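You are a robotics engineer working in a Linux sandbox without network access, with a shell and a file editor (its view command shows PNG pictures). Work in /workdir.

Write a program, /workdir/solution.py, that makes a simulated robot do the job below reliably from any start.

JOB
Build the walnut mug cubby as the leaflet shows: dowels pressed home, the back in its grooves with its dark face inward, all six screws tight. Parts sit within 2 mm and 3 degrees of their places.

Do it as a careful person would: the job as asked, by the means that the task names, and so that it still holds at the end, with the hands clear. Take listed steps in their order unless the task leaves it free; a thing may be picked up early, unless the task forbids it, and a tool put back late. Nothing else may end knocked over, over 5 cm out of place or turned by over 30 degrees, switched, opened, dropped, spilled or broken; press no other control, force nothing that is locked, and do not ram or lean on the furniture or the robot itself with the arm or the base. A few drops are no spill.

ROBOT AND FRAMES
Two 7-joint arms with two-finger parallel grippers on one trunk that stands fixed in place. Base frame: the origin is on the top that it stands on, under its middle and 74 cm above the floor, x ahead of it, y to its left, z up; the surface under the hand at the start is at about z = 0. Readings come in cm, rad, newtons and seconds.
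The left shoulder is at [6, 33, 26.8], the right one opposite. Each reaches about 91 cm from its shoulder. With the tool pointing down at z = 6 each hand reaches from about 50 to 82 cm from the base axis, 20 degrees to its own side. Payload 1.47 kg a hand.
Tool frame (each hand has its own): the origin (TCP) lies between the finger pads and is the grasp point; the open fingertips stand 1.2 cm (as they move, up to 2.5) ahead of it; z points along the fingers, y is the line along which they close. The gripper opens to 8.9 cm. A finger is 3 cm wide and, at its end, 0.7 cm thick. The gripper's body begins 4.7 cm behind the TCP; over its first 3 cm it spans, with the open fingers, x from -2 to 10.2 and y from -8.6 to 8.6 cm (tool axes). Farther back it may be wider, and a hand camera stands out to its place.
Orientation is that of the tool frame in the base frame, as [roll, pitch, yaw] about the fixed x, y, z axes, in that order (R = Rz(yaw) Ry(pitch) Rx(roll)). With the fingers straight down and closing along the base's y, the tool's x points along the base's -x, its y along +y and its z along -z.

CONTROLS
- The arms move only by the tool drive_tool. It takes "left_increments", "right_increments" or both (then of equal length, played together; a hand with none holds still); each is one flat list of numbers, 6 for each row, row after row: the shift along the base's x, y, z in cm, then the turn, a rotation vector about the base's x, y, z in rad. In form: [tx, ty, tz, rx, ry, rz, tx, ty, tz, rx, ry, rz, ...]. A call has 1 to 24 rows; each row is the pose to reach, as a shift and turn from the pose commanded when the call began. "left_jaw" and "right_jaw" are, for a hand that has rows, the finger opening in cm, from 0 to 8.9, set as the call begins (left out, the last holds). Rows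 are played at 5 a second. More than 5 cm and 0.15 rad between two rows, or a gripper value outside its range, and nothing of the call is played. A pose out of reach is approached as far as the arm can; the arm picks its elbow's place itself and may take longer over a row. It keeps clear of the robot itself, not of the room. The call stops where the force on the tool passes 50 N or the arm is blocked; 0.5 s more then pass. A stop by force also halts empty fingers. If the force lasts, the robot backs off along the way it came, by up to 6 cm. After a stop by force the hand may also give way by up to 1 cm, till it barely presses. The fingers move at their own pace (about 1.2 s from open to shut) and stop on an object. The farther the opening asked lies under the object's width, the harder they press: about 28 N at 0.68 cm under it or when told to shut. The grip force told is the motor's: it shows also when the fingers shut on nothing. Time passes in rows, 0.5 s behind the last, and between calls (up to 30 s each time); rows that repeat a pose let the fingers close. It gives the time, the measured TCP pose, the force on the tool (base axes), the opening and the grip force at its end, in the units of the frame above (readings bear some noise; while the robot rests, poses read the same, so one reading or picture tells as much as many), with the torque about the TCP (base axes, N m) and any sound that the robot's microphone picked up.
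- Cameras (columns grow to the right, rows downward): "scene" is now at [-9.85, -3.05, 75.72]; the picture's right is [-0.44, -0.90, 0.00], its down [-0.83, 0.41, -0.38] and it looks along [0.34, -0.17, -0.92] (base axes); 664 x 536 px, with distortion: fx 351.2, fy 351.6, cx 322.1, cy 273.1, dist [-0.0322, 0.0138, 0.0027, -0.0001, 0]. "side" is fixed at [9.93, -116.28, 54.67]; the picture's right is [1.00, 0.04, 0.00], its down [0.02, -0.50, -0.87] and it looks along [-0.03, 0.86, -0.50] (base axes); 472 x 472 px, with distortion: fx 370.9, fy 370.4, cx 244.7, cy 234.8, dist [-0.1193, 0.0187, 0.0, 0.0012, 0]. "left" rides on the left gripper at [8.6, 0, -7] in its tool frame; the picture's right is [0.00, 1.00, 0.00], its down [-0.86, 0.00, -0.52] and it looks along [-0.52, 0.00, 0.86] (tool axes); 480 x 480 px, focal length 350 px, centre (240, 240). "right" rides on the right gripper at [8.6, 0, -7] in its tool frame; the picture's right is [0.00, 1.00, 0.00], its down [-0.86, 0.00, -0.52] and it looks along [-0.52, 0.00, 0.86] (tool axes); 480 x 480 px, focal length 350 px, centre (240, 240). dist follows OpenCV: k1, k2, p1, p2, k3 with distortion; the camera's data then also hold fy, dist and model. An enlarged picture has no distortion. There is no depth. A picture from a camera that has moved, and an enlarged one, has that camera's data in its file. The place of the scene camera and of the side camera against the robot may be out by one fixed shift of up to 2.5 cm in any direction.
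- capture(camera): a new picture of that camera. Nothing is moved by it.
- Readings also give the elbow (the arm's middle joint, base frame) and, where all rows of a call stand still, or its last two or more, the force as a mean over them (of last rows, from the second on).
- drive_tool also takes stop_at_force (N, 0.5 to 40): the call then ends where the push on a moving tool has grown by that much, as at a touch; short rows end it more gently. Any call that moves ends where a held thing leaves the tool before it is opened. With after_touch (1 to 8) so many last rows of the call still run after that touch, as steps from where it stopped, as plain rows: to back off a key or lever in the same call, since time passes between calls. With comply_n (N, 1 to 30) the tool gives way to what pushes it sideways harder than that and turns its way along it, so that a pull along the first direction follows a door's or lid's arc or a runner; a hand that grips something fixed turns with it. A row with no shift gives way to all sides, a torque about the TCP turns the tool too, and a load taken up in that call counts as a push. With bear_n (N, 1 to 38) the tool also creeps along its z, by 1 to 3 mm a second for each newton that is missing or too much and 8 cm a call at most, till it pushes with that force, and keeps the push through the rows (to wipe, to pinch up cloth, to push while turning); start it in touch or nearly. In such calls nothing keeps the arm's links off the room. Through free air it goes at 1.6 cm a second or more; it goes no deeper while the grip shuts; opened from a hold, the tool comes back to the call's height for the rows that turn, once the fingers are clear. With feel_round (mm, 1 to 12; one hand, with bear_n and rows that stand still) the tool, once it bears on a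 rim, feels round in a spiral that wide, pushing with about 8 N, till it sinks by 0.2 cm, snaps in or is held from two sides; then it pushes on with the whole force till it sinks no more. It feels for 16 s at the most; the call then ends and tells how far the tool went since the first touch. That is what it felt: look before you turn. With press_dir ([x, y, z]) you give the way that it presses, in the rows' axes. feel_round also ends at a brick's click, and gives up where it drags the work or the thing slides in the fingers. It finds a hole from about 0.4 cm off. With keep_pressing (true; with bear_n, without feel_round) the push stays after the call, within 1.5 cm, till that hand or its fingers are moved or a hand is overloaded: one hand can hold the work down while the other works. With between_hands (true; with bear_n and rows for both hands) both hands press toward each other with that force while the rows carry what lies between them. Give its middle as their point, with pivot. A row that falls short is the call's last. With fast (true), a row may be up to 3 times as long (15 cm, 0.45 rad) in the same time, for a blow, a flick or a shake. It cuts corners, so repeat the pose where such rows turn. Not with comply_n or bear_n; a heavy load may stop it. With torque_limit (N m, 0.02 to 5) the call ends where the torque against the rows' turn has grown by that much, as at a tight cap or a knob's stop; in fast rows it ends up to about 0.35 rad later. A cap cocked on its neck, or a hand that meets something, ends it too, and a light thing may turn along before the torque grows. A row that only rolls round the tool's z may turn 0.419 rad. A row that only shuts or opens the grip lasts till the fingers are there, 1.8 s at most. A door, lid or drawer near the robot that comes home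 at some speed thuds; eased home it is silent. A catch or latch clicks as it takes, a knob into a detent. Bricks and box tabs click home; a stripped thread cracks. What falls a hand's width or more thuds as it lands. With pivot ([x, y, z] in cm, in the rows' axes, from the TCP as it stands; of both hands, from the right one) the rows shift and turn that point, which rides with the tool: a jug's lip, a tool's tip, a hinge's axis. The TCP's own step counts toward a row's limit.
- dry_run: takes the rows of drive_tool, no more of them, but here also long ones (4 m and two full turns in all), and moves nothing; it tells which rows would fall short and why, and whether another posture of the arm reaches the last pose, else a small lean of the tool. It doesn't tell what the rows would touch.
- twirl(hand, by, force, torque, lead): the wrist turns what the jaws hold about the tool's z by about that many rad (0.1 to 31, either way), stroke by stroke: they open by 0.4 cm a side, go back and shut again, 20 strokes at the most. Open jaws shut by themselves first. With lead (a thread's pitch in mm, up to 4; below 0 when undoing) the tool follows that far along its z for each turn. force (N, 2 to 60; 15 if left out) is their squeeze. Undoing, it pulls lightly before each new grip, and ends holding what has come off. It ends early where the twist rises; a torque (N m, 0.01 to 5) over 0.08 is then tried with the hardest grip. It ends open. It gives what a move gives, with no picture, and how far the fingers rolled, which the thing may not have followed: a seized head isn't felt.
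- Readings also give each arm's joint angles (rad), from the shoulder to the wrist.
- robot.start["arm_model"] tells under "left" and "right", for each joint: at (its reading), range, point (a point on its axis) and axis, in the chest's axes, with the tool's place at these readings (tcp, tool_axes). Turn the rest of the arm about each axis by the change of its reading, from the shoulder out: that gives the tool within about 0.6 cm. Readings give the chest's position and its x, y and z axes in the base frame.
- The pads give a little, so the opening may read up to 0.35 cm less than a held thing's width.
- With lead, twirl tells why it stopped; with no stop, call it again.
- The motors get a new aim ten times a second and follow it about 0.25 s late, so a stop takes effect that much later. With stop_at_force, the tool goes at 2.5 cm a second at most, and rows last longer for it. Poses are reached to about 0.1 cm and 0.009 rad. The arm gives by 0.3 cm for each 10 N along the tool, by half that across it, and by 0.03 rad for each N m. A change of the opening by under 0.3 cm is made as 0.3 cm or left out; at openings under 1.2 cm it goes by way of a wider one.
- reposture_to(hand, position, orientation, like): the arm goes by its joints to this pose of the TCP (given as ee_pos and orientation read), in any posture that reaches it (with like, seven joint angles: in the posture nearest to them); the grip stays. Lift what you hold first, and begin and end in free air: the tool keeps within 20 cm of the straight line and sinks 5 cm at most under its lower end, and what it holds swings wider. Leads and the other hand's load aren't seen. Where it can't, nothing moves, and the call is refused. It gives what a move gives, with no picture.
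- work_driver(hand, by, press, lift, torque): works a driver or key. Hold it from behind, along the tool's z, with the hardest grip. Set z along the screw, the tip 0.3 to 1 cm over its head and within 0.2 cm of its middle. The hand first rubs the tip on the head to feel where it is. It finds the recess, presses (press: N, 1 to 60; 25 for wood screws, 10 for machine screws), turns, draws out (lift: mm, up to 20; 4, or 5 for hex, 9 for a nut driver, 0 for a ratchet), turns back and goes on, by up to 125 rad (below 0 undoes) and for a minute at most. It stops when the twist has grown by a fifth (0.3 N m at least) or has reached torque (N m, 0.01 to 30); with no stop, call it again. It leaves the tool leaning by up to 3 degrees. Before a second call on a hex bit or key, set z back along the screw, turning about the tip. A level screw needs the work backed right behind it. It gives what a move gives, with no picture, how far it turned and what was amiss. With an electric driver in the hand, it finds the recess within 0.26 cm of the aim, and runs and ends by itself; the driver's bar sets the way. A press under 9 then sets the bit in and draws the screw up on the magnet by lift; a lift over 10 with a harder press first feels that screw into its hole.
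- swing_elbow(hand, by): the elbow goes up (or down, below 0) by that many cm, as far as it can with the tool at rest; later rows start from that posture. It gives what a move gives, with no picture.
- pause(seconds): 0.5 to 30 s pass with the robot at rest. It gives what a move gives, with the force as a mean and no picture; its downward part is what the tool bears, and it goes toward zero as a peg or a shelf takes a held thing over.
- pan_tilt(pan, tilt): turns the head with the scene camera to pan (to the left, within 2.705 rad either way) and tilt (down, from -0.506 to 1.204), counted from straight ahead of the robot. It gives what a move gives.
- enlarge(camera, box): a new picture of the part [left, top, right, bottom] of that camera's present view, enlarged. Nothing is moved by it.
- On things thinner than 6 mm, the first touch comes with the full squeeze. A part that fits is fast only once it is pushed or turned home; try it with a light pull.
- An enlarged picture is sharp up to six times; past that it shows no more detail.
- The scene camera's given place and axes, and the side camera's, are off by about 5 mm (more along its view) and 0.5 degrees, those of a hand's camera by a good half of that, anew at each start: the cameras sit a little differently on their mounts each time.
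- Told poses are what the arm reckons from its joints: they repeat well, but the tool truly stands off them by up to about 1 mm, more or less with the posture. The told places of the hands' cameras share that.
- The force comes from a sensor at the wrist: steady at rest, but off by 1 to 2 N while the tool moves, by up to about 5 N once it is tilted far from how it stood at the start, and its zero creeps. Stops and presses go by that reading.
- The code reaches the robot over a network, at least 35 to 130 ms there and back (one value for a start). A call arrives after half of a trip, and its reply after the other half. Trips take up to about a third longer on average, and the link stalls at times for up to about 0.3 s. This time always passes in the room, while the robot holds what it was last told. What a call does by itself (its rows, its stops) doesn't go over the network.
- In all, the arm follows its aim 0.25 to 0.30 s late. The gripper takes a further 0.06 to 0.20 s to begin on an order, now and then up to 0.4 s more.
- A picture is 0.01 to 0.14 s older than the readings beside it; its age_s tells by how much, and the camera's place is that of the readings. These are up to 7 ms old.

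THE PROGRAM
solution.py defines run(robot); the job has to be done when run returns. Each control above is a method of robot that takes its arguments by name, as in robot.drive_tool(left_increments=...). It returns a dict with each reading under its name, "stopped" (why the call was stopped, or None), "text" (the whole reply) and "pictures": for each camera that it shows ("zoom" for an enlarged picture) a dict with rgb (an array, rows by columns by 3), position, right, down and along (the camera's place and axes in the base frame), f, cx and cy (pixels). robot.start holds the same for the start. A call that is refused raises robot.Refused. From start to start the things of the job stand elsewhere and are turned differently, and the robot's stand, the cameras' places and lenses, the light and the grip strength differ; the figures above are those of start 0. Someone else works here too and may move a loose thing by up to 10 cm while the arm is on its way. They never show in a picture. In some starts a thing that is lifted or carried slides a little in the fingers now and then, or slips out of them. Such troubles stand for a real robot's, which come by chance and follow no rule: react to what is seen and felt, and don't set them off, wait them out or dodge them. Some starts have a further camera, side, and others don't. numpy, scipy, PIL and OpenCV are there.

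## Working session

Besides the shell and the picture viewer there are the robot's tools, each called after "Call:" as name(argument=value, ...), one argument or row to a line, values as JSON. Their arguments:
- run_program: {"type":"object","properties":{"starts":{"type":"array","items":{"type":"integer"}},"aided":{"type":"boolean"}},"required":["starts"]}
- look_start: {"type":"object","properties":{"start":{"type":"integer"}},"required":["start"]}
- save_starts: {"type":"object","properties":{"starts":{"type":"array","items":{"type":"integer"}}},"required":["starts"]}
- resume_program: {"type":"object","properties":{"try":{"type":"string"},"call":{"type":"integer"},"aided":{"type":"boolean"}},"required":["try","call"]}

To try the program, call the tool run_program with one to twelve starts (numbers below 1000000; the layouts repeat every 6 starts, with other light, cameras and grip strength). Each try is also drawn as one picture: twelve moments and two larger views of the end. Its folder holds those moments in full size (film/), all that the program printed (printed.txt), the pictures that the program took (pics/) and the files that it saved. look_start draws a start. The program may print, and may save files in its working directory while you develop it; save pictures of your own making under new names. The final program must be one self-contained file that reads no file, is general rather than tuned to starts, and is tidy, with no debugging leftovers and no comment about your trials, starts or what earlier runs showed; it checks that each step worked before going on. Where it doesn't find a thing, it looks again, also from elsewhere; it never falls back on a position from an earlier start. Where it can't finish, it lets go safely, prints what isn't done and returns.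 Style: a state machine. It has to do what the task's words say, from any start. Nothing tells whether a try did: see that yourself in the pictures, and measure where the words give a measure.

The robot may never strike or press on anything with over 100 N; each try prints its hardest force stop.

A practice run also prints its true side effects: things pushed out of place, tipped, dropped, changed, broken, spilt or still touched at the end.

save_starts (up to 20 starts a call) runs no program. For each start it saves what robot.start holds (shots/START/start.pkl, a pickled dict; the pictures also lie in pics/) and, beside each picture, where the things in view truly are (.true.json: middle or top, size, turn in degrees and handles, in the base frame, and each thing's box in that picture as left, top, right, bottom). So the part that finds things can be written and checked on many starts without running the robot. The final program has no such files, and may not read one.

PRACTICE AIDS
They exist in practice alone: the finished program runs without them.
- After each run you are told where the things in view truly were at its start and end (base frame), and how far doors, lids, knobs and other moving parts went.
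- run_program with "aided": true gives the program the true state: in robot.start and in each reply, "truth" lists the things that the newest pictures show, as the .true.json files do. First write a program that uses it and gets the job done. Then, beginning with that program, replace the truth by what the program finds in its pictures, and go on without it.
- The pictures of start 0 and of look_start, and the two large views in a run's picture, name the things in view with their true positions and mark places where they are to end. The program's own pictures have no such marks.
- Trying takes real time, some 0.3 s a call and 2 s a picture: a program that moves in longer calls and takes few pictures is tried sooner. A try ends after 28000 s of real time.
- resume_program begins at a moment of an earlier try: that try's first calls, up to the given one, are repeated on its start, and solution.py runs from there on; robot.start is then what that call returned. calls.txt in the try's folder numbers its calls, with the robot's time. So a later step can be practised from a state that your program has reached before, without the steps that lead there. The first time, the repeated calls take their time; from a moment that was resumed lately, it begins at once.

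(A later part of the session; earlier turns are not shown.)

```bash
cd /workdir/dev; sed -n 1,380p d_job.py
```

```text
# ---------------------------------------------------------------- the job

class Job(Table):
    """The states of the job. Each does one step, checks it and gives the next state; after a Trouble it is tried again."""

    TRIES = 6

    def __init__(self, robot):
        super().__init__(robot)
        self.dowels, self.screws = [], []
        self.part = self.hole = self.spot = None
        self.holster = self.driver = self.screw_on = self.worked = self.stalled = None
        self.bit_error = np.zeros(3)
        self.visits, self.tries, self.pending = Counter(), 0, self.calibrate

    @property
    def again(self):
        return self.tries > 1

    def enter(self, state):
        """Counts the tries at a state since the last progress, and gives up after too many."""
        key = state.__name__, len(self.built), len(self.filled)
        self.visits[key] += 1
        self.tries = self.visits[key]
        return state if self.tries <= self.TRIES else self.give_up

    def next_step(self):
        """Chooses the leaflet's next step."""
        for self.part in PLACE:
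            for self.hole in HOLES.get(self.part, ()):
                if self.hole not in self.filled:
                    return self.fetch_dowel
            if self.part not in self.built:
                return self.fetch_board
        for self.hole in SCREW_HOLES:
            if self.hole not in self.filled:
                return self.fetch_screw if self.main.held else self.fetch_driver
        return self.return_driver if self.main.held else self.finish

    # getting ready

    def survey(self):
        """Both hands look over the whole table from above."""
        cell = self.cell
        left, right = cell.hands
        cell.boxes["unseen"] = [(pose((45, 0, 10)), (30, 100, 10)), (pose((50, 0, 13.5)), (25, 100, 13.5))]
        for hand in cell.hands:
            hand.jaw(WIDE_OPEN)
            hand.follow([shifted(hand.T, max(40 - hand.T[2, 3], 0) * Z)], 4.5)
        pictures = {left: [], right: []}
        for x, step in ((30, 0), (38, 14), (24, -14)):
            for hand, y in ((left, 66), (right, -2), (right, -34), (right, -66), (left, 34)):
                y = np.clip(y + step, -70, 70)
                hand.travel(viewpoint((x, y, 60), (x, y, 0), X))
                pictures[hand].append(hand.look().picture)
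            for hand in cell.hands:
                hand.table_colour = table_colour([hand.view(picture) for picture in pictures[hand]])
            views = [hand.view(picture) for hand in cell.hands for picture in pictures[hand]]
            for thing in SEARCH:
                if thing not in self.place and (thing != "block" or "driver" in self.place):
                    self.search(thing, views, self.place["driver"][:3, 3] if thing == "block" else None, 8.0)
            if len(self.place) == len(SEARCH):
                break
        else:
            raise Trouble("not found: " + ", ".join(thing for thing in SEARCH if thing not in self.place))
        del cell.boxes["unseen"]
        self.main, self.far = (left, right) if self.place["cubby"][1, 3] > 0 else (right, left)
        self.park(self.far)
        return self.square_up

    def square_up(self):
        """Slides the bottom to the building site under the shut fingertips."""
        hand = self.far if self.main.held else self.main
        for tolerance in np.linspace(0.6, 1.7, 12):
            self.find("cubby")
            spots, misses = self.off_site()
            log("site", self.building_site(), "cubby", self.place["cubby"], misses)
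            if misses.max() < tolerance:
                return self.pending
            spot = spots[0] if misses[0] > 2.0 else spots[np.argmax(misses)]
            start, goal = apply(self.place["cubby"], spot), apply(self.building_site(), spot)
            if hand is self.far:
                self.park(self.main)
            inward = unit((hand.base - start) * (1, 1, 0))
            presses = [aimed(start + 0.6 * Z, lean * inward - Z, turn(heading * Z) @ inward) @ pose((0, 0, -TIP))
                       for lean in (0.2, 0.35) for heading in rad((180, 90, -90))]
            ways = [[shifted(press, 4 * Z), press, shifted(press, goal - start)] for press in presses]
            hand.jaw(0)
            above, press, end = ways[hand.choose(ways)]
            hand.travel(above, press, end)
            hand.line(shifted(press, Z))
            if hand.touch(shifted(press, -0.9 * Z), 4):
                hand.drive([hand.aim] * 4 + between(hand.aim, shifted(hand.aim, goal - start), 0.6, 0.1)[:20],
                           bear_n=14, press_dir=floats(-Z))
            hand.rise(6)
            hand.jaw(WIDE_OPEN)
            if hand is self.far:
                self.park(hand)
        raise Trouble("the bottom doesn't come to lie where it can be worked on")

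    def calibrate(self):
        """Finds how the main hand's camera sits on its mount, from looks at the bottom from several sides."""
        hand, T, views = self.main, self.place["cubby"], []
        for eye, up in (((0, 0, 36), X), ((13, 0, 30), X), ((3, 17, 30), Y), ((3, -17, 30), -Y)):
            hand.travel(viewpoint(apply(T, eye), apply(T, (0, 0, THICK)), up))
            views.append(hand.look())

        def camera(k):
            return lambda n: shifted(views[k].told @ moved(np.eye(4), n[3:9]), n[9 + 3 * k:12 + 3 * k])

        sightings = [sighting for k, view in enumerate(views) for sighting in self.sightings("cubby", view, camera(k))]
        fit = Fit(sightings, (1, 1, 0.05, *[0.3] * 3, *[0.006] * 3, *[0.04] * 3 * len(views)), 1.0)
        log("calibration", fit.numbers[:9], fit.supports, fit.doubt[:9])
        if min(fit.supports[::2]) < 0.5:
            return self.square_up
        hand.camera_error = moved(np.eye(4), fit.numbers[3:9])
        self.note("cubby", T @ flat(*fit.numbers[:3]))
        return self.sort_pins

    def sort_pins(self):
        """Tells the screws in the stand from the dowels by their colour."""
        self.find("stand")
        heads = apply(self.place["stand"], [(*pin, SCREW_HEAD) for pin in PINS])
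        view = self.main.look(heads)
        redness = sample(view.red, view.project(heads))
        order = np.argsort(redness)
        log("pins", redness)
        if redness[order[6]] - redness[order[5]] < 0.04:
            raise Trouble("the screws can't be told from the dowels")
        self.screws, self.dowels = [PINS[k] for k in order[:6]], [PINS[k] for k in order[6:]]
        return self.next_step()

    # pressing and feeling with the shut fingertips

    def press_home(self, spot, R, force, sway=None):
        """Presses down on a spot, rocking along `sway`; tells whether it went home."""
        hand, home = self.main, pose(spot, R) @ pose((0, 0, -TIP))
        hand.line(shifted(home, 2.6 * Z))
        hand.jaw(0)
        rest, stalls = hand.force, 0
        hand.touch(shifted(home, -0.3 * Z), 3, 0.3)
        for _ in range(20):
            before, push = hand.T[2, 3], hand.force - rest
            goal = shifted(hand.aim, np.r_[0.035 * push[:2], -np.clip(0.025 * (force + 2 - push[2]), -0.3, 0.6)])
            rows, firm = between(hand.aim, goal, 0.25, 0.1), push[2] > 0.8 * force
            if firm and sway is not None:
                rows += [shifted(goal, np.sin(k * np.pi / 4) * sway) for k in range(1, 17)] + [goal]
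            stopped = hand.drive(rows)
            height = hand.T[2, 3] - home[2, 3]
            log("   press", hand.force - rest, "height", height, stopped)
            stalls += firm and hand.T[2, 3] > before - 0.04
            if stopped or height < -0.8 or stalls > (height > 0.05) * 2:
                break
        log("pressed", height, hand.force - rest, stopped)
        hand.line(shifted(home, 3.5 * Z), 1.0)
        return -0.75 < height < 0.12

    def upright_at(self, point):
        """The tool's pose with the shut fingertips on a point of the cubby."""
        T = self.place["cubby"]
        return aimed(apply(T, point), -Z, T[:3, 0]) @ pose((0, 0, -TIP))

    def height_at(self, point, force, start=1.5):
        """How far above a point of the cubby the shut fingertips meet something, pushing with this force."""
        hand, home = self.main, self.upright_at(point)
        hand.jaw(0)
        hand.travel(shifted(home, (start + 3) * Z), home)
        hand.line(shifted(home, start * Z))
        hand.touch(shifted(home, -0.8 * Z), force, 0.2)
        height = hand.T[2, 3] - home[2, 3]
        log("height", point, height)
        hand.line(shifted(home, (start + 3) * Z))
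        return height

    # the dowels

    def fetch_dowel(self):
        hand = self.main
        pin = min(self.dowels, key=lambda pin: np.linalg.norm(apply(self.place["stand"], (*pin, 0)) - hand.base))
        headings = [heading + twist for twist in rad((0, 15, -15)) for heading in self.outward("stand", pin, 4)]
        hand.jaw(1.9)
        grip, _ = self.approach("stand", [flat(*pin, h, DOWEL_TOP - DOWEL / 2) @ DOWEL_GRIP for h in headings], 6)
        hand.line(drawn_back(grip, 1.8))
        hand.touch(grip, 5)
        if hand.T[2, 3] > grip[2, 3] + 0.35 or not hand.grasp(2 * DOWEL_HALF[0]):
            hand.jaw(1.9)
            hand.line(drawn_back(grip, 6))
            raise Trouble("the fingers don't get the dowel")
        hand.carry(inverse(hand.T) @ grip @ inverse(DOWEL_GRIP), DOWEL_HALF)
        self.dowels.remove(pin)
        hand.follow([shifted(hand.aim, 2.1 * Z), drawn_back(shifted(hand.aim, 2.1 * Z), 4)], 1.0)
        return self.set_dowel

    def set_dowel(self):
        """Puts the dowel into its hole as far as the fingers can push it."""
        hand, hole = self.main, self.hole
        rims = [flat(*hole[:2], heading, THICK + DOWEL / 2) @ inverse(hand.held[0]) for heading in self.outward("cubby", hole, 12)]
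        rim, view = self.approach("cubby", rims, 4)
        slide = dowel_slide(view, view.tool @ hand.held[0])
        if abs(slide) > 0.15:
            hand.carry(hand.held[0] @ pose(-slide * Z), DOWEL_HALF)
            rim = shifted(rim, slide * Z)
        hand.line(shifted(rim, 0.5 * Z))
        hand.touch(shifted(rim, -0.9 * Z), 4, 0.15)
        log("sunk", rim[:3, 3] - hand.T[:3, 3])
        if hand.T[2, 3] > rim[2, 3] - 0.28:
            hand.bear(8, -Z, feel_round=4)
            log("felt", rim[:3, 3] - hand.T[:3, 3], self.cell.reply["stopped"])
        if hand.T[2, 3] > rim[2, 3] - 0.28 or np.linalg.norm((hand.T - rim)[:2, 3]) > 0.7:
            hand.rise(4)
            raise Trouble("the dowel doesn't find its hole")
        if hand.T[2, 3] > rim[2, 3] - 1.0:
            hand.touch(shifted(hand.aim, (rim[2, 3] - 1.4 - hand.T[2, 3]) * Z), 11, 0.1)
        log("pushed", rim[:3, 3] - hand.T[:3, 3])
        self.spot = inverse(self.place["cubby"]) @ pose((*(hand.T @ hand.held[0])[:2, 3], DOWEL_HOME), hand.aim[:3, :3])
        hand.release(2.0)
        hand.rise(2.5)
        return self.press_dowel

    def press_dowel(self):
        hand = self.main
        if self.again:
            self.approach("cubby", [self.spot @ pose((0, 0, -TIP))], 6)
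        spot = self.place["cubby"] @ self.spot
        if not self.press_home(spot[:3, 3], spot[:3, :3], 34 if self.again else 27):
            raise Trouble("the dowel isn't home")
        self.filled.append(self.hole)
        return self.next_step()

    # boards in the hands

    def fetch_board(self):
        hand, part = self.main, self.part
        thickness = 2 * min(HALF[part])
        self.find("rack")
        hand.jaw(thickness + 1.6)
        _, view = self.approach("rack", [in_rack(part) @ RACK_GRIP[part]], 12)
        grip = self.locate_in_rack(part, view) @ RACK_GRIP[part]
        hand.line(shifted(grip, 5 * Z))
        hand.touch(grip, 6)
        log("at board", hand.T[:3, 3] - grip[:3, 3])
        if hand.T[2, 3] > grip[2, 3] + 0.7 or not hand.grasp(thickness):
            hand.jaw(thickness + 1.6)
            hand.rise(8)
            raise Trouble(f"the fingers don't get the {part}")
        hand.carry(pose(apply(inverse(hand.T), grip[:3, 3]) * (1, 0, 1)) @ inverse(RACK_GRIP[part]), HALF[part])
        self.racked.remove(part)
        self.note("rack")
        return self.lift_board

    def lift_board(self):
        hand = self.main
        others = max(corners(*box)[:, 2].max() for box in self.shapes("rack"))
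        for height, pace in ((RACK_FLOOR + 5, 1.0), (others + 4, 2.0)):
            lowest = corners(*self.loads()[0])[:, 2].min()
            hand.rise(max(height - lowest, 0), pace)
        return {"back": self.start_back, "top": self.pass_top}.get(self.part, self.pass_foot)

    def meeting(self, x, y, heading):
        """A board's pose in the air between the arms, lying flat with its z toward the main arm's side."""
        side = self.main.side
        along, across = (np.array([np.cos(a), side * np.sin(a), 0]) for a in (rad(heading), rad(heading + 90)))
        return pose((x, y * side, 42), np.c_[across, np.cross(along, across), along])

    def hand_over(self, giver, meetings, grip):
        """The giver holds the board at one of the meetings, and the other hand takes it there by this grip."""
        taker = giver.other
        if giver.held:
            if self.again:
                self.park(taker)
            holds = [T @ inverse(giver.held[0]) for T in meetings]
            hold = holds[giver.choose([[T, drawn_back(T, 8)] for T in holds])]
            giver.travel(hold, drawn_back(hold, 8))
            T = giver.T @ giver.held[0] @ grip
            taker.jaw(4.5)
            taker.travel(shifted(drawn_back(T, 8), 7 * Z), drawn_back(T, 8), T)
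            views = [taker.look()]
            self.measure_held(giver, views)
            taker.line(drawn_back(giver.T @ giver.held[0] @ grip, 8))
            self.measure_held(giver, views + [taker.look()])
            board, half = giver.T @ giver.held[0], giver.held[1]
            T = board @ grip
            taker.line(drawn_back(T, 5))
            taker.touch(T, 6)
            log("took", apply(inverse(T), taker.T[:3, 3]), taker.force)
            if np.linalg.norm((taker.T - T)[:3, 3]) > 0.8 or not taker.grasp(THICK):
                taker.jaw(4.5)
                taker.line(drawn_back(T, 8))
                raise Trouble(f"the {taker.name} hand doesn't get the {self.part}")
            taker.carry(inverse(taker.T) @ board, half)
            giver.release(4.5)
        giver.line(drawn_back(giver.aim, 8))

    # the sides and the divider

    def pass_foot(self):
        self.hand_over(self.main, [self.meeting(43, 0, 75), self.meeting(43, -8, 60)], FOOT_GRIP)
        return self.pass_head

    def pass_head(self):
        self.hand_over(self.far, [self.meeting(43, 0, 90), self.meeting(43, -8, 90)], HEAD_GRIP)
        return self.set_upright

    def set_upright(self):
        """Sets a side or the divider on its dowels, and lets go only once it is stuck on them."""
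        hand, part, seat = self.main, self.part, pose(PLACE[self.part])
        self.park(self.far)
        aside = shifted(seat, (2.2, 4 * hand.side, 0) if part == "divider" else (0, 5 * np.sign(seat[1, 3]), 0))
        _, view = self.approach("cubby", [aside @ inverse(hand.held[0])], 4.0)
        self.measure_held(hand, [view, hand.look(apply(hand.T @ hand.held[0], np.array(HALF[part]) * (1, 0, -1)), 4)])
        on_dowels = self.place["cubby"] @ shifted(seat, (DOWEL_HOME - THICK) * Z) @ inverse(hand.held[0])

        def sink(x, y):
            T = shifted(on_dowels, self.place["cubby"][:3, :2] @ (x, y))
            hand.line(shifted(T, 1.2 * Z))
            hand.line(shifted(T, 0.5 * Z))
            hand.touch(shifted(T, -1.9 * Z), 9, 0.12)
            depth = T[2, 3] - hand.T[2, 3]
            log("sink", x, y, depth)
            return depth

        hanging = hand.weigh()
        beside_holes = sink(1.0, 0)
        self.sticks(hanging)
        for offset in ((0, 0), (0.13, 0), (-0.13, 0), (0, 0.12), (0, -0.12), (0.26, 0), (-0.26, 0)):
            if abs(beside_holes) > 0.6:
                break
            hand.rise(0.8)
            deep = sink(*offset) > beside_holes + 0.11
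            stuck = self.sticks(hanging)
            hand.touch(shifted(hand.aim, -1.6 * Z), 16, 0.12)
            log("second touch", on_dowels[:3, 3] - hand.T[:3, 3])
            deep = deep and on_dowels[2, 3] - hand.T[2, 3] > beside_holes + 0.36
            stuck = self.sticks(hanging)
            if deep or stuck:
                hand.touch(shifted(hand.aim, -1.6 * Z), 16, 0.12)
                log("third touch", on_dowels[:3, 3] - hand.T[:3, 3])
                hand.release(4)
                self.add_part(part)
                return self.press_upright
        hand.rise(4, 0.5)
        raise Trouble(f"the {part} doesn't go onto its dowels")

    def sticks(self, hanging):
        """Whether a light pull finds more than the force with which the board hung free."""
        hand = self.main
        hand.drive([shifted(hand.aim, 0.3 * Z)])
        pull = hanging - hand.weigh()
        log("pull", pull, hand.T[2, 3] - hand.aim[2, 3])
        return pull > 1.3

    def press_upright(self):
        hand, middle = self.main, (0, PLACE[self.part][1], UPPER)
        hand.rise(max(UPPER + TIP + 3 - hand.T[2, 3], 0))
        if self.again:
            self.approach("cubby", [inverse(self.place["cubby"]) @ self.upright_at(middle)], 8)
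        T = self.place["cubby"]
        if not self.press_home(apply(T, middle), self.upright_at(middle)[:3, :3], 36, 0.6 * T[:3, 0]):
            raise Trouble(f"the {self.part} isn't home")
        self.find("cubby")
        return self.next_step()

    # the back

    def measure_back(self, reach=0.8):
        """How deep the back's left and right corner lie in their grooves."""
        _, y, z = HALF["back"]
        back = self.measure_over(self.main, (0.5, 0.03, 1, 0.003, 0.08, 0.003), reach)
        return UPPER - apply(back, [(0, y, -z), (0, -y, -z)])[:, 2]

    def back_at(self, lead, x, y, z, tilt):
        """The tool's pose with the back's leading corner this far from its groove's mouth, and the other one higher."""
        corner = pose((PLACE["back"][0] + x, lead * (HALF["back"][1] + y), UPPER + z), turn(-lead * tilt * X))
        middle = corner @ pose((0, -lead * HALF["back"][1], HALF["back"][2]))
        return self.place["cubby"] @ middle @ inverse(self.main.held[0])

    def start_back(self):
        """Works the back's lower corners into the grooves, one after the other."""
```

```bash
cd /workdir/dev; sed -n 381,750p d_job.py
```

```text
        hand = self.main
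        if self.again:
            hand.rise(max(self.back_at(1, 0, 0, 4, 0)[2, 3] - hand.T[2, 3], 0), 0.5)
            self.park(self.far)
            self.find("cubby")
        hand.travel(self.back_at(1, 0, 0, 4, 0), self.back_at(1, 0, 0, -14, 0))
        self.watch(self.far, (6.5, 0, 22), [((-14, -8, 44), -X), ((-12, -8, 40), -X)])
        sway = 0.33 * self.place["cubby"][:3, 0]
        for k, x in enumerate((0, 0, 0, 0.1, -0.1, 0.1, -0.1, 0, 0.2, -0.2)):
            lead = (1, -1)[k // 2 % 2]
            self.measure_back(3.0)
            hand.line(self.back_at(lead, x, -0.25, 1.0, 0.03))
            self.measure_back()
            hand.line(self.back_at(lead, x, -0.25, 0.3, 0.03))
            hand.wiggle(self.back_at(lead, x, -0.25, -0.6, 0.035), sway)
            if self.measure_back()[(1 - lead) // 2] > 0.3:
                hand.follow([self.back_at(lead, x, 0.25, -0.6, 0.03)], 0.15)
                for z, tilt in ((-0.75, 0.024), (-0.85, 0.016), (-1.0, 0.009)):
                    hand.wiggle(self.back_at(lead, x, 0.25, z, tilt), sway)
                if self.measure_back(1.5).min() > 0.25:
                    return self.lower_back
            hand.rise(2.5, 0.5)
        raise Trouble("the back doesn't find its grooves")

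    def lower_back(self):
        """Leads the back down its grooves as far as the fingers clear the divider, and lets it slide home."""
        hand = self.main
        self.park(self.far)
        low = self.back_at(1, 0, 0, -14, 0)
        low = shifted(low, (UPPER + TIP + 0.2 - low[2, 3]) * Z)
        for goal in (self.back_at(1, 0, 0, -3, 0), self.back_at(1, 0, 0, -8, 0), low):
            if goal[2, 3] < hand.T[2, 3]:
                hand.touch(goal, 12)
                log("lowering", hand.T[2, 3] - goal[2, 3], hand.force)
        if hand.T[2, 3] > low[2, 3] + 3:
            return self.start_back
        hand.release(1.2)
        self.add_part("back")
        return self.seat_back

    def seat_back(self):
        """Presses the back's upper edge down on both sides of the divider."""
        hand, (x, _, z) = self.main, np.add(PLACE["back"], (0, 0, HALF["back"][2]))
        hand.rise(max(z + TIP + 7 - hand.T[2, 3], 0))
        if self.again:
            self.find("cubby")
        if max(self.height_at((x, y, z), 16 if self.again else 8, 4.5) for y in (8, -8)) > 0.1:
            raise Trouble("the back isn't home")
        return self.next_step()

    # the top

    def pass_top(self):
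        side = self.main.side
        grip = aimed((-7.1, -9.3 * side, 0), (np.cos(rad(55)), side * np.sin(rad(55)), 0), -X)
        self.hand_over(self.main, [flat(38, 0, rad(55) * side, 44), flat(36, 8 * side, rad(60) * side, 44)], grip)
        return self.turn_top

    def turn_top(self):
        self.park(self.main)
        for posture in WRIST_TURN:
            self.far.take_posture(posture)
        return self.lay_top

    def top_at(self, x, y, z):
        return self.place["cubby"] @ pose(np.add(PLACE["top"], (x, y, z))) @ inverse(self.far.held[0])

    def measure_top(self):
        """How far the held top is off its place; the cubby is taken as known, as the top hides it."""
        return difference(pose(PLACE["top"]), self.measure_over(self.far, TOP_SPREAD, 0.5, (1e-4,) * 3))

    def way_out(self, T):
        """The far hand's way from the top's front edge into free air."""
        return [shifted(drawn_back(T, 6.5), by) for by in ((0, 0, 0), (0, 0, 7), (3, -5 * self.main.side, 11))]

    def lay_top(self):
        """Lays the top on the back's edge and slides it on until its groove drops over that."""
        hand, side = self.far, self.main.side
        if self.again:
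            hand.rise(max(self.top_at(0, 0, 4)[2, 3] - hand.T[2, 3], 0), 0.5)
            hand.take_posture(WRIST_TURN[-1])
            self.find("cubby")
            self.park(self.main)
        home = self.top_at(0, 0, 0)
        hand.travel(self.top_at(-2.5, -3 * side, 4), self.top_at(0, 0, 2), home, *self.way_out(home))
        self.watch(self.main, (0, -1, UPPER), [((4, 2, 55), X), ((4, 4, 55), Y)])
        self.measure_over(hand, TOP_SPREAD, 3.0)
        for z in (2.0, 1.0):
            hand.line(self.top_at(-0.45, 0, z))
            self.measure_top()
        axes = self.place["cubby"][:3, :3]
        hand.touch(self.top_at(-0.45, 0, 0.05), 9, 0.15)
        off = self.measure_top()
        for goal, twist in ((0.2, 0), (-0.35, 0), (0.3, 0.004), (-0.4, -0.004), (0.45, 0), (-0.5, 0.008), (0.5, -0.008), (-0.5, 0)):
            T = turned(hand.aim, (twist - off[5]) * Z, apply(self.place["cubby"], PLACE["top"]))
            hand.touch(shifted(T, axes @ (goal - off[0], -off[1], 0)), 11, 0.1)
            off = self.measure_top()
            if off[2] < 0.3 and abs(off[4]) < 0.011:
                break
        else:
            raise Trouble("the top's groove doesn't go over the back")
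        for _ in range(4):
            if abs(off[1]) < 0.05:
                break
            hand.drive([shifted(hand.aim, axes @ (0, -off[1], 0))] * 3)
            off = self.measure_top()
        hand.release(3.2)
        self.add_part("top")
        return self.leave_top

    def leave_top(self):
        hand = self.far
        if not self.again:
            for T, pace in zip(self.way_out(hand.aim), (0.8, 3, 3)):
                hand.line(T, pace)
        self.park(hand)
        return self.true_top

    def push_flush(self, point, direction):
        """Pushes the top with the side of the shut fingers until these also meet the upright under it."""
        hand, T = self.main, self.place["cubby"]
        direction = T[:3, :3] @ direction
        options = [aimed(apply(T, point) - 1.55 * direction, -Z, s * direction) for s in (-1, 1)]
        ways = [[shifted(flush, 6 * Z - 2 * direction), shifted(flush, -2 * direction), shifted(flush, 0.5 * direction)]
                for flush in options]
        above, beside, beyond = ways[hand.choose(ways)]
        hand.jaw(0)
        hand.travel(above, beside, beyond)
        if not hand.touch(beside, 5):
            hand.touch(beyond, 5, 0.1)
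        hand.line(beside, 1.0)
        hand.line(above)

    def true_top(self):
        """Checks that the top lies flush and down on the uprights, and nudges it where it doesn't."""
        self.main.jaw(WIDE_OPEN)
        if self.again:
            self.find("cubby")
        x, y, yaw = self.measure_laid_top()
        pushes = [((7.5 * np.sign(off), end, TOP), -np.sign(off) * X)
                  for end in (16.2, -16.2) for off in [x - yaw * end] if abs(off) > 0.16 + 0.02 * self.tries]
        pushes += [((0, 17 * np.sign(y), TOP), -np.sign(y) * Y)] * bool(abs(y) > 0.1 + 0.02 * self.tries)
        for point, direction in pushes:
            self.push_flush(point, direction)
        if pushes or self.height_at((4.5, 0, TOP), 12) > 0.12:
            return self.true_top
        return self.next_step()

    # the screws

    def fetch_driver(self):
        """Takes the driver from above, along the way it leans in its hole."""
        hand = self.main
        self.find("block")
        hand.jaw(6.5)
        self.find_driver()
        T = self.place["driver"]
        if self.holster is None:
            self.holster = inverse(self.place["block"]) @ T
        top, foot = apply(T, DRIVER_TOP * Z), apply(self.place["block"] @ self.holster, BLOCK_TOP / 2 * Z)
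        grip = aimed(top, foot - top, T[:3, 0]) @ pose(DRIVER_HOLD * Z)
        hand.travel(drawn_back(grip, 8), grip, shifted(grip, 21 * Z))
        if (hand.touch(grip, 6) and hand.T[2, 3] > grip[2, 3] + 0.5) or not hand.grasp(4.2):
            hand.jaw(6.5)
            hand.rise(8)
            raise Trouble("the fingers don't get the driver")
        self.driver = pose((hand.T[2, 3] - DRIVER_TIP) * Z)
        del self.place["driver"], self.cell.boxes["driver"]
        self.carry_driver(False)
        return self.lift_driver

    def lift_driver(self):
        hand = self.main
        hand.rise(max(12 - apply(hand.T, self.tip)[2], 0), 1.0)
        hand.rise(9 - 7 * self.again)
        self.gauge_driver(0.2, 0.002)
        return self.next_step()

    @property
    def bit(self):
        """The pose of the driver's bit in the tool's frame."""
        return shifted(self.driver, self.bit_error)

    @property
    def tip(self):
        return self.bit[:3, 3]

    def carry_driver(self, screw_on):
        hand, self.screw_on = self.main, screw_on
        hand.carry(self.driver @ DRIVER_BODY[0], DRIVER_BODY[1])
        balls = ((9, 2.5), (6, 1), (4, 1), (2, 1), (0.5 - SCREW * screw_on, 0.5))
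        hand.load = np.r_[hand.load, [(*apply(self.bit, -back * Z), radius) for back, radius in balls]]

    def gauge_driver(self, shift=0.001, tilt=0.03):
        """Sees how the driver has slid or tilted in the fingers."""
        view = self.main.look(apply(self.main.T @ self.driver, [(2.1, -2.1, -12.5), (2.1, 2.1, -12.5)]))
        self.driver = driver_pose(view, self.driver, shift, tilt)
        log("bit at", self.bit)
        self.carry_driver(self.screw_on)

    def look_at_bit(self, *points):
        self.gauge_driver()
        return self.main.look([*apply(self.main.T @ self.bit, [-5 * Z, 0 * Z]), *points], 2.2)

    def bit_over(self, thing, point, above, headings=None, roll=0.0):
        """Takes the bit over a point of a thing; gives the pose that the bit is to have there, and a view of both."""
        bit = self.bit
        options = [flat(*point[:2], heading, point[2]) @ aimed((0, 0, 0), -Z, X) @ inverse(bit)
                   for heading in headings or self.outward(thing, point, 8)]
        T, _ = self.approach(thing, options, above, roll)
        return T @ bit, self.look_at_bit(apply(self.place[thing], point))

    def bit_to(self, T, above):
        self.main.line(shifted(T, above * Z) @ inverse(self.bit))

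    def work_driver(self, **options):
        """Lets the driver work, notes where it ended and draws it straight up."""
        hand = self.main
        self.stalled = bool(self.cell.call("work_driver", hand=hand.name, **options)["stopped"])
        hand.aim = self.worked = hand.T
        log("worked", self.cell.reply["stopped"], "bit at", apply(hand.T, self.tip), "yaw", yaw_of(hand.T), hand.q)
        hand.rise(5, 1.0)

    def fetch_screw(self):
        """Draws a screw out of the stand on the bit's magnet."""
        if self.again and screw_hangs(self.look_at_bit(), self.bit):
            return self.carry_screw()
        slide = self.tip[2] + DRIVER_HOLD + DRIVER_TIP - DRIVER_TOP
        if slide > 1.5 or np.linalg.norm(turn_vector(self.bit[:3, :3])) > 0.045:
            return self.return_driver
        self.screws.insert(0, self.screws.pop())
        head = (*self.screws[0], SCREW_HEAD)
        T, view = self.bit_over("stand", head, 3.5, roll=SEEKING_TURN)
        off = screw_head(view, apply(self.place["stand"], head))
        if off is None:
            raise Trouble("the screw isn't seen in the stand")
        self.bit_to(shifted(T, off), 0.55)
        self.work_driver(by=1.0, press=6, lift=20)
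        if screw_hangs(self.look_at_bit(), self.bit):
            return self.carry_screw()
        return self.return_driver if self.tries == 3 else self.fetch_screw

    def carry_screw(self):
        del self.screws[0]
        self.carry_driver(True)
        return self.drive_screw

    def drive_screw(self):
        T, view = self.bit_over("cubby", np.add(self.hole, (0, 0, SCREW - 0.25)), 4)
        if not screw_hangs(view, self.bit):
            return self.screw_dropped()
        self.bit_to(T, 0.5)
        self.work_driver(by=60.0, press=25, lift=15)
        return self.check_screw

    def screw_dropped(self):
        print("A screw has dropped off the bit.")
        self.carry_driver(False)
        return self.fetch_screw if self.screws else self.give_up

    def check_screw(self):
        """A screw is tight when the driver came to a stand with it and its head lies flush in the top."""
        hole = apply(self.place["cubby"], self.hole)
        view = self.look_at_bit(hole)
        if screw_hangs(view, self.bit):
            return self.drive_screw
        self.carry_driver(False)
        ended, height = apply(self.worked, self.tip), head_height(view, hole)
        log("head", height, "ended", ended[2] - TOP)
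        if self.stalled and ended[2] < TOP + 0.35 and height is not None and height < 0.4:
            off = screw_head(view, hole)
            if off is not None:
                log("bit off", (hole + off - ended) * (1, 1, 0) @ self.worked[:3, :3])
                self.bit_error += 0.6 * np.clip(hole + off - ended, -0.3, 0.3) * (1, 1, 0) @ self.worked[:3, :3]
            self.filled.append(self.hole)
            return self.next_step()
        T, view = self.bit_over("cubby", self.hole, 5)
        height = head_height(view, T[:3, 3])
        if height is None:
            return self.screw_dropped()
        self.bit_to(T, height + 0.6)
        self.work_driver(by=60.0, press=30, lift=4)
        return self.check_screw

    def return_driver(self):
        """Stands the driver in its hole in the block."""
        hand, hole = self.main, np.r_[self.holster[:2, 3], BLOCK_TOP]
        T, view = self.bit_over("block", hole, 14, [yaw_of(self.holster)])
        self.bit_to(T, 4)
        view = self.look_at_bit(T[:3, 3])
        off = spot_offset(view, T[:3, 3], BLOCK_HOLE, view.grey)
        T = T if off is None else shifted(T, off)
        self.bit_to(T, 1)
        home = shifted(T, (DRIVER_TIP - BLOCK_TOP) * Z) @ inverse(self.bit)
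        hand.touch(shifted(home, -0.4 * Z), 6, 0.4)
        log("holstered", hand.T[:3, 3] - home[:3, 3], hand.force)
        if hand.T[2, 3] > home[2, 3] + 1:
            hand.rise(14)
            raise Trouble("the driver doesn't go into its hole")
        hand.release(6.5)
        self.driver = None
        self.note("driver", flat(*T[:2, 3], yaw_of(T)))
        hand.rise(9)
        self.find_driver()
        return self.next_step()

    # the end

    def finish(self):
        """A last look from above shows the six heads in the top."""
        self.main.jaw(WIDE_OPEN)
        view = self.find("cubby")
        heads = apply(self.place["cubby"], SCREW_HOLES)
        for hole, head, in_sight in zip(SCREW_HOLES, heads, view.sees(heads)):
            if in_sight and screw_head(view, head) is None:
                print(f"The head of the screw at {hole[:2]} isn't seen.")
        print("The cubby is built.")

    def recover(self, state, trouble):
        """Gives the state to go on with after a step did not work out."""
        print(f"{state.__name__}: {trouble}")
        log("TROUBLE", state.__name__, trouble, self.cell.reply["stopped"])
        if state == self.give_up:
            return None
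        if isinstance(trouble, Astray):
            self.pending = state
            return self.square_up
        return self.give_up if isinstance(trouble, Lost) else state

    def set_down(self, hand):
        """Lays what a hand holds on a free part of the table."""
        ends, ways = sorted(self.place[thing][1, 3] for thing in ("rack", "block")), []
        for pitch in rad((35, 60, 90)):
            for spot in [(x, y, 0) for y in np.linspace(*ends, 7) for x in (20, 34, 48)]:
                away = unit(spot - hand.base)
                T = aimed(spot, np.cos(pitch) * away - np.sin(pitch) * Z, np.cross(Z, away))
                T = shifted(T, (hand.load[:, 3] - apply(T, hand.load[:, :3])[:, 2]).max() * Z)
                ways.append([shifted(T, 2 * Z), T, drawn_back(T, 7)])
        above, low, out = ways[hand.choose(ways)]
        hand.travel(above, low, out)
        hand.touch(shifted(low, -Z), 4)
        hand.release(WIDE_OPEN)
        hand.line(out)

    def give_up(self):
        """Puts down what the hands hold, takes them clear and tells what is left to do."""
        for hand in self.cell.hands:
            steps = [self.return_driver] * bool(hand.held and self.driver is not None)
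            for step in steps + [lambda: hand.held and self.set_down(hand), lambda: self.park(hand)]:
                try:
                    step()
                except (Trouble, self.cell.robot.Refused) as trouble:
                    print(f"While letting go: {trouble}")
        counts = [sum(hole not in self.filled for hole in holes) for holes in (sum(HOLES.values(), []), SCREW_HOLES)]
        print(f"Not done: {counts[0]} dowels, {counts[1]} screws, parts {[part for part in PLACE if part not in self.built]}")


def run(robot):
    job = Job(robot)
    state = job.survey
    while state:
        state = job.enter(state)
        try:
            state = state()
        except (Trouble, robot.Refused) as trouble:
            state = job.recover(state, trouble)
```

```bash
cd /workdir/dev; sed -n 1,300p a_core.py
```

```text
"""Builds the walnut mug cubby: dowels, sides, divider, back, top and six screws, in the leaflet's order.

Lengths are in cm, angles in rad, forces in N. A pose is a 4 x 4 matrix in the base frame.
"""
from collections import Counter

import cv2
import numpy as np
from scipy import ndimage
from scipy.optimize import least_squares

X, Y, Z = np.eye(3)
rad = np.radians


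class Trouble(Exception):
    """A step did not work out."""


class Lost(Trouble):
    """A thing has left the fingers."""


class Astray(Trouble):
    """The bottom doesn't lie where it can be worked on."""


# ---------------------------------------------------------------- poses

def unit(v):
    v = np.asarray(v, float)
    return v / np.linalg.norm(v)


def turn(vector):
    return cv2.Rodrigues(np.array(vector, float))[0]


def turn_vector(R):
    skew = np.array([R[2, 1] - R[1, 2], R[0, 2] - R[2, 0], R[1, 0] - R[0, 1]]) / 2
    sine, cosine = np.linalg.norm(skew), (np.trace(R) - 1) / 2
    if sine < 1e-4:
        return skew if cosine > 0 else cv2.Rodrigues(np.array(R, float))[0].ravel()
    return skew / sine * np.arctan2(sine, cosine)


def nearest_rotation(M):
    U, _, V = np.linalg.svd(M)
    return U @ V


def pose(point=(0, 0, 0), R=np.eye(3)):
    T = np.eye(4)
    T[:3, :3], T[:3, 3] = R, point
    return T


def flat(x, y, yaw, z=0.0):
    return pose((x, y, z), turn(yaw * Z))


def yaw_of(T):
    return np.arctan2(T[1, 0], T[0, 0])


def wrap(angle):
    return (angle + np.pi) % (2 * np.pi) - np.pi


def inverse(T):
    return pose(-T[:3, :3].T @ T[:3, 3], T[:3, :3].T)


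def apply(T, points):
    return np.asarray(points, float) @ T[:3, :3].T + T[:3, 3]


def shifted(T, by):
    return pose(T[:3, 3] + by, T[:3, :3])


def drawn_back(T, by):
    """A tool pose moved back along its fingers."""
    return T @ pose((0, 0, -by))


def turned(T, vector, about):
    R = turn(vector)
    return pose(about + R @ (T[:3, 3] - about), R @ T[:3, :3])


def aimed(point, along, camera_side):
    """The tool pose at a point, with the fingers along one direction and the camera toward another."""
    z = unit(along)
    x = unit(np.asarray(camera_side, float) - z * (z @ camera_side))
    return pose(point, np.c_[x, np.cross(z, x), z])


def viewpoint(eye, target, up):
    """The tool pose that has its camera at the eye, looking at the target, with `up` at the top of the picture."""
    along = unit(np.asarray(target, float) - eye)
    down = -unit(np.asarray(up, float) - along * (along @ up))
    return pose(eye, np.c_[np.cross(down, along), down, along]) @ inverse(MOUNT)


def difference(A, B):
    """The shift and the turn, in base axes, that take pose A to pose B."""
    return np.r_[B[:3, 3] - A[:3, 3], turn_vector(B[:3, :3] @ A[:3, :3].T)]


def moved(T, step):
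    return pose(T[:3, 3] + step[:3], turn(step[3:]) @ T[:3, :3])


def between(A, B, shift, angle):
    """Evenly spaced poses after A up to B, at most this far apart."""
    step = difference(A, B)
    count = int(max(1, np.ceil(np.linalg.norm(step[:3]) / shift), np.ceil(np.linalg.norm(step[3:]) / angle)))
    return [moved(A, step * (i + 1) / count) for i in range(count)]


def from_angles(point, angles):
    return pose(point, turn(angles[2] * Z) @ turn(angles[1] * Y) @ turn(angles[0] * X))


def to_angles(T):
    yaw = yaw_of(T)
    R = turn(-yaw * Z) @ T[:3, :3]
    return [float(np.arctan2(-R[1, 2], R[1, 1])), float(np.arctan2(-R[2, 0], R[0, 0])), float(yaw)]


def floats(values):
    return [float(v) for v in np.ravel(values)]


# ---------------------------------------------------------------- the robot's shape

MOUNT = pose((8.6, 0.0, -6.95), nearest_rotation(np.array([[0, 1, 0], [-.856, 0, -.517], [-.517, 0, .856]]).T))
FRAME, FOCAL = 480, 350
TIP = 2.55
WIDE_OPEN = 8.9
MAST = [(pose((0, 0, 3.5)), (5, 5, 3.5)), (pose((0, 0, 8.5)), (4, 2.8, 1.5)), (pose((-1, 0, 10.4)), (8.4, 2.7, 0.8)),
        (pose((-4.5, 0, 43), turn(-0.185 * Y)), (2.2, 2.2, 34))]
WALL = [(pose((79, 0, 50)), (10, 200, 100))]


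def hand_balls(opening):
    """Balls (x, y, z, radius in the tool frame) that cover the gripper and its camera."""
    balls = [(0, 0, -15, 4.2), (-4, 0, -10.3, 2.6), (9.6, 0, -8.5, 2.1), (6.3, 0, -11, 1.5)]
    for s in (-1, 1):
        finger = s * (opening / 2 + 0.6)
        balls += [(0.4, 2.2 * s, -7.6, 3.3), (0.2, 1.2 * s, -11.5, 3.9), (0, s * (4.2 + 0.4 * opening), -5.3, 1.5),
                  (0, finger, -1.8, 1.6), (0, finger, 1.0, 1.6)]
    return np.array(balls, float)


def box_balls(T, half, spacing=2.5):
    """Balls that fill a board or a bar."""
    radius = min(half)
    axes = [np.linspace(radius - h, h - radius, int(np.ceil(2 * (h - radius) / spacing)) + 1) for h in half]
    points = np.stack(np.meshgrid(*axes), -1).reshape(-1, 3)
    return np.c_[apply(T, points), np.full(len(points), radius + 0.2)]


def box_distance(points, T, half):
    outside = np.abs((points - T[:3, 3]) @ T[:3, :3]) - half
    return np.linalg.norm(np.maximum(outside, 0), axis=-1) + np.minimum(outside.max(-1), 0)


def ball_gap(points, radii, other_points, other_radii):
    apart = np.linalg.norm(points[..., :, None, :] - other_points[..., None, :, :], axis=-1)
    return (apart - radii[:, None] - other_radii).min((-1, -2))


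class Arm:
    """Kinematics of one arm, for many postures at once."""

    def __init__(self, model, chest):
        self.zero = np.array(model["at"])
        self.low, self.high = np.array(model["range"]).T
        self.points = apply(chest, model["point"])
        self.axes = np.array([unit(a) for a in model["axis"]]) @ chest[:3, :3].T
        self.tool = chest @ pose(model["tcp"], nearest_rotation(np.array(model["tool_axes"]).T))
        self.skew = np.array([np.cross(np.eye(3), a) for a in self.axes])
        self.shoulder = self.points[0]
        shoulder, _, upper, elbow, wrist, _, flange = self.points
        fore = wrist + self.axes[4] * ((elbow - wrist) @ self.axes[4])
        along, up = self.tool[:3, 2], unit(upper - shoulder)
        inward, outward = np.sign(shoulder[1]) * self.axes[[1, 3]] * [[-1], [1]]
        balls = [(0, shoulder * (1, 1, f), 5.3) for f in (0.1, 0.35, 0.6, 0.8, 1.0)] + [(0, shoulder + 4.5 * inward, 5.3)]
        self.column = len(balls)
        balls += [(1, shoulder + a * inward + b * up, 5.3) for a, b in ((8.8, 0), (8.8, 6), (7.5, 11), (0, 12), (0, 18), (0, 24))]
        self.root = len(balls)
        balls += [(2, elbow + a * outward, 5.5) for a in (-1.5, 3.5, 8.5)]
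        balls += [(3, fore + 8 * outward + f * (wrist - fore), 4.8) for f in (0.05, 0.25)]
        balls += [(4, fore + f * (wrist - fore), 5.3) for f in (0.25, 0.43, 0.62, 0.8)]
        self.outer = len(balls)
        balls += [(4, wrist + s * self.axes[5], 5.0) for s in (-3, 3)]
        balls += [(5, flange - d * along, 4.3) for d in (12, 8, 4)]
        self.ball_links, self.ball_points, self.ball_radii = (np.array(v) for v in zip(*balls))

    def links(self, Q):
        R, t = np.tile(np.eye(3), (len(Q), 1, 1)), np.zeros((len(Q), 3))
        turns, shifts = [], []
        for point, K, change in zip(self.points, self.skew, (Q - self.zero).T):
            pivot = R @ point + t
            R = R @ (np.eye(3) + np.sin(change)[:, None, None] * K + (1 - np.cos(change))[:, None, None] * (K @ K))
            t = pivot - R @ point
            turns.append(R)
            shifts.append(t)
        return np.stack(turns, 1), np.stack(shifts, 1)

    def forward(self, q):
        R, t = self.links(np.array([q]))
        return pose(t[0, -1], R[0, -1]) @ self.tool

    def balls(self, Q, on_tool):
        R, t = self.links(np.atleast_2d(Q))
        arm = np.einsum("nbij,bj->nbi", R[:, self.ball_links], self.ball_points) + t[:, self.ball_links]
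        hand = np.einsum("nij,bj->nbi", R[:, -1], apply(self.tool, on_tool[:, :3])) + t[:, -1, None]
        return np.concatenate([arm, hand], 1), np.r_[self.ball_radii, on_tool[:, 3]]

    def room(self, Q):
        """How far each posture stays from the joints' limits; the elbow may come closer to its own."""
        return (np.minimum(Q - self.low, self.high - Q) + (0, 0, 0, 0.17, 0, 0, 0)).min(1)

    def solve(self, T, Q, steps, free=np.ones(7)):
        """Moves the postures Q toward the pose T; also tells which of them get there."""
        Q = np.array(Q, float)
        for _ in range(steps):
            R, t = self.links(Q)
            tcp, axes = R[:, -1] @ self.tool[:3, 3] + t[:, -1], R[:, -1] @ self.tool[:3, :3]
            twist = np.cross(axes.transpose(0, 2, 1), T[:3, :3].T).sum(1) / 2
            error = np.c_[(T[:3, 3] - tcp) / 30, twist]
            A = np.einsum("nkij,kj->nki", R, self.axes)
            P = np.einsum("nkij,kj->nki", R, self.points) + t
            J = np.concatenate([np.cross(A, tcp[:, None] - P) / 30, A], 2) * free[:, None]
            move = (J @ np.linalg.solve(J.transpose(0, 2, 1) @ J + 1e-3 * np.eye(6), error[..., None]))[..., 0]
            move *= np.minimum(1, 0.5 / (np.abs(move).max(1) + 1e-9))[:, None]
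            Q = np.clip(Q + move, self.low + 0.03, self.high - 0.03)
        upright = np.einsum("nij,ij->n", axes, T[:3, :3]) > 2
        return Q, upright & (np.linalg.norm(error, axis=1) < 2e-3)

    def postures(self, T):
        """Distinct postures that reach the pose T with the elbow up and the wrist bent the usual way."""
        rng = np.random.default_rng(0)
        seeds = rng.uniform([-1.8, -0.9, 0, 1.2, -2.6, 0.5, -2.8], [1.8, 0.8, 0, 2.8, 2.6, 2.4, 2.8], (70, 7))
        seeds[:, 2] = np.resize([0, 0, 0, 0.4, -0.4], len(seeds))
        Q, good = self.solve(T, seeds, 30, np.array([1, 1, 0, 1, 1, 1, 1.0]))
        found = []
        for q in Q[good & (Q[:, 5] > 0.2) & (Q[:, 3] > 0.6) & (np.abs(Q[:, 0]) < 2.3)]:
            if all(np.abs(q - other).max() > 0.1 for other in found):
                found.append(q)
        return np.array(found).reshape(-1, 7)


class Hand:
    """One arm with its gripper and camera: it plans its ways and makes the robot's calls."""

    def __init__(self, cell, name):
        start = cell.robot.start
        chest = pose(start["chest position"], nearest_rotation(np.array(start["chest axes"]).T))
        self.cell, self.name = cell, name
        self.arm = Arm(cell.arm_model[name], chest)
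        self.base = self.arm.shoulder * (1, 1, 0)
        self.side = np.sign(self.base[1])
        self.held, self.load = None, np.zeros((0, 4))
        self.camera_error, self.table_colour = np.eye(4), np.ones(3)
        self.rng = np.random.default_rng(1)
        self.aim = self.T

    def reading(self, key):
        return np.array(self.cell.reply[f"{self.name}_{key}"], float)

    @property
    def T(self):
        return from_angles(self.reading("ee_pos"), self.reading("orientation"))

    @property
    def q(self):
        return self.reading("joint angles")

    @property
    def opening(self):
        return float(self.reading("opening"))

    @property
    def force(self):
        return self.reading("wrist_force")

    @property
    def other(self):
        return next(hand for hand in self.cell.hands if hand is not self)

    def carry(self, T=None, half=None):
        """Notes the box, in the tool frame, that the hand holds; without one, that it holds nothing."""
        self.held, self.load = (None, np.zeros((0, 4))) if T is None else ((T, half), box_balls(T, half))

    def outline(self, Q):
        return self.arm.balls(Q, np.r_[hand_balls(self.opening), self.load])
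```

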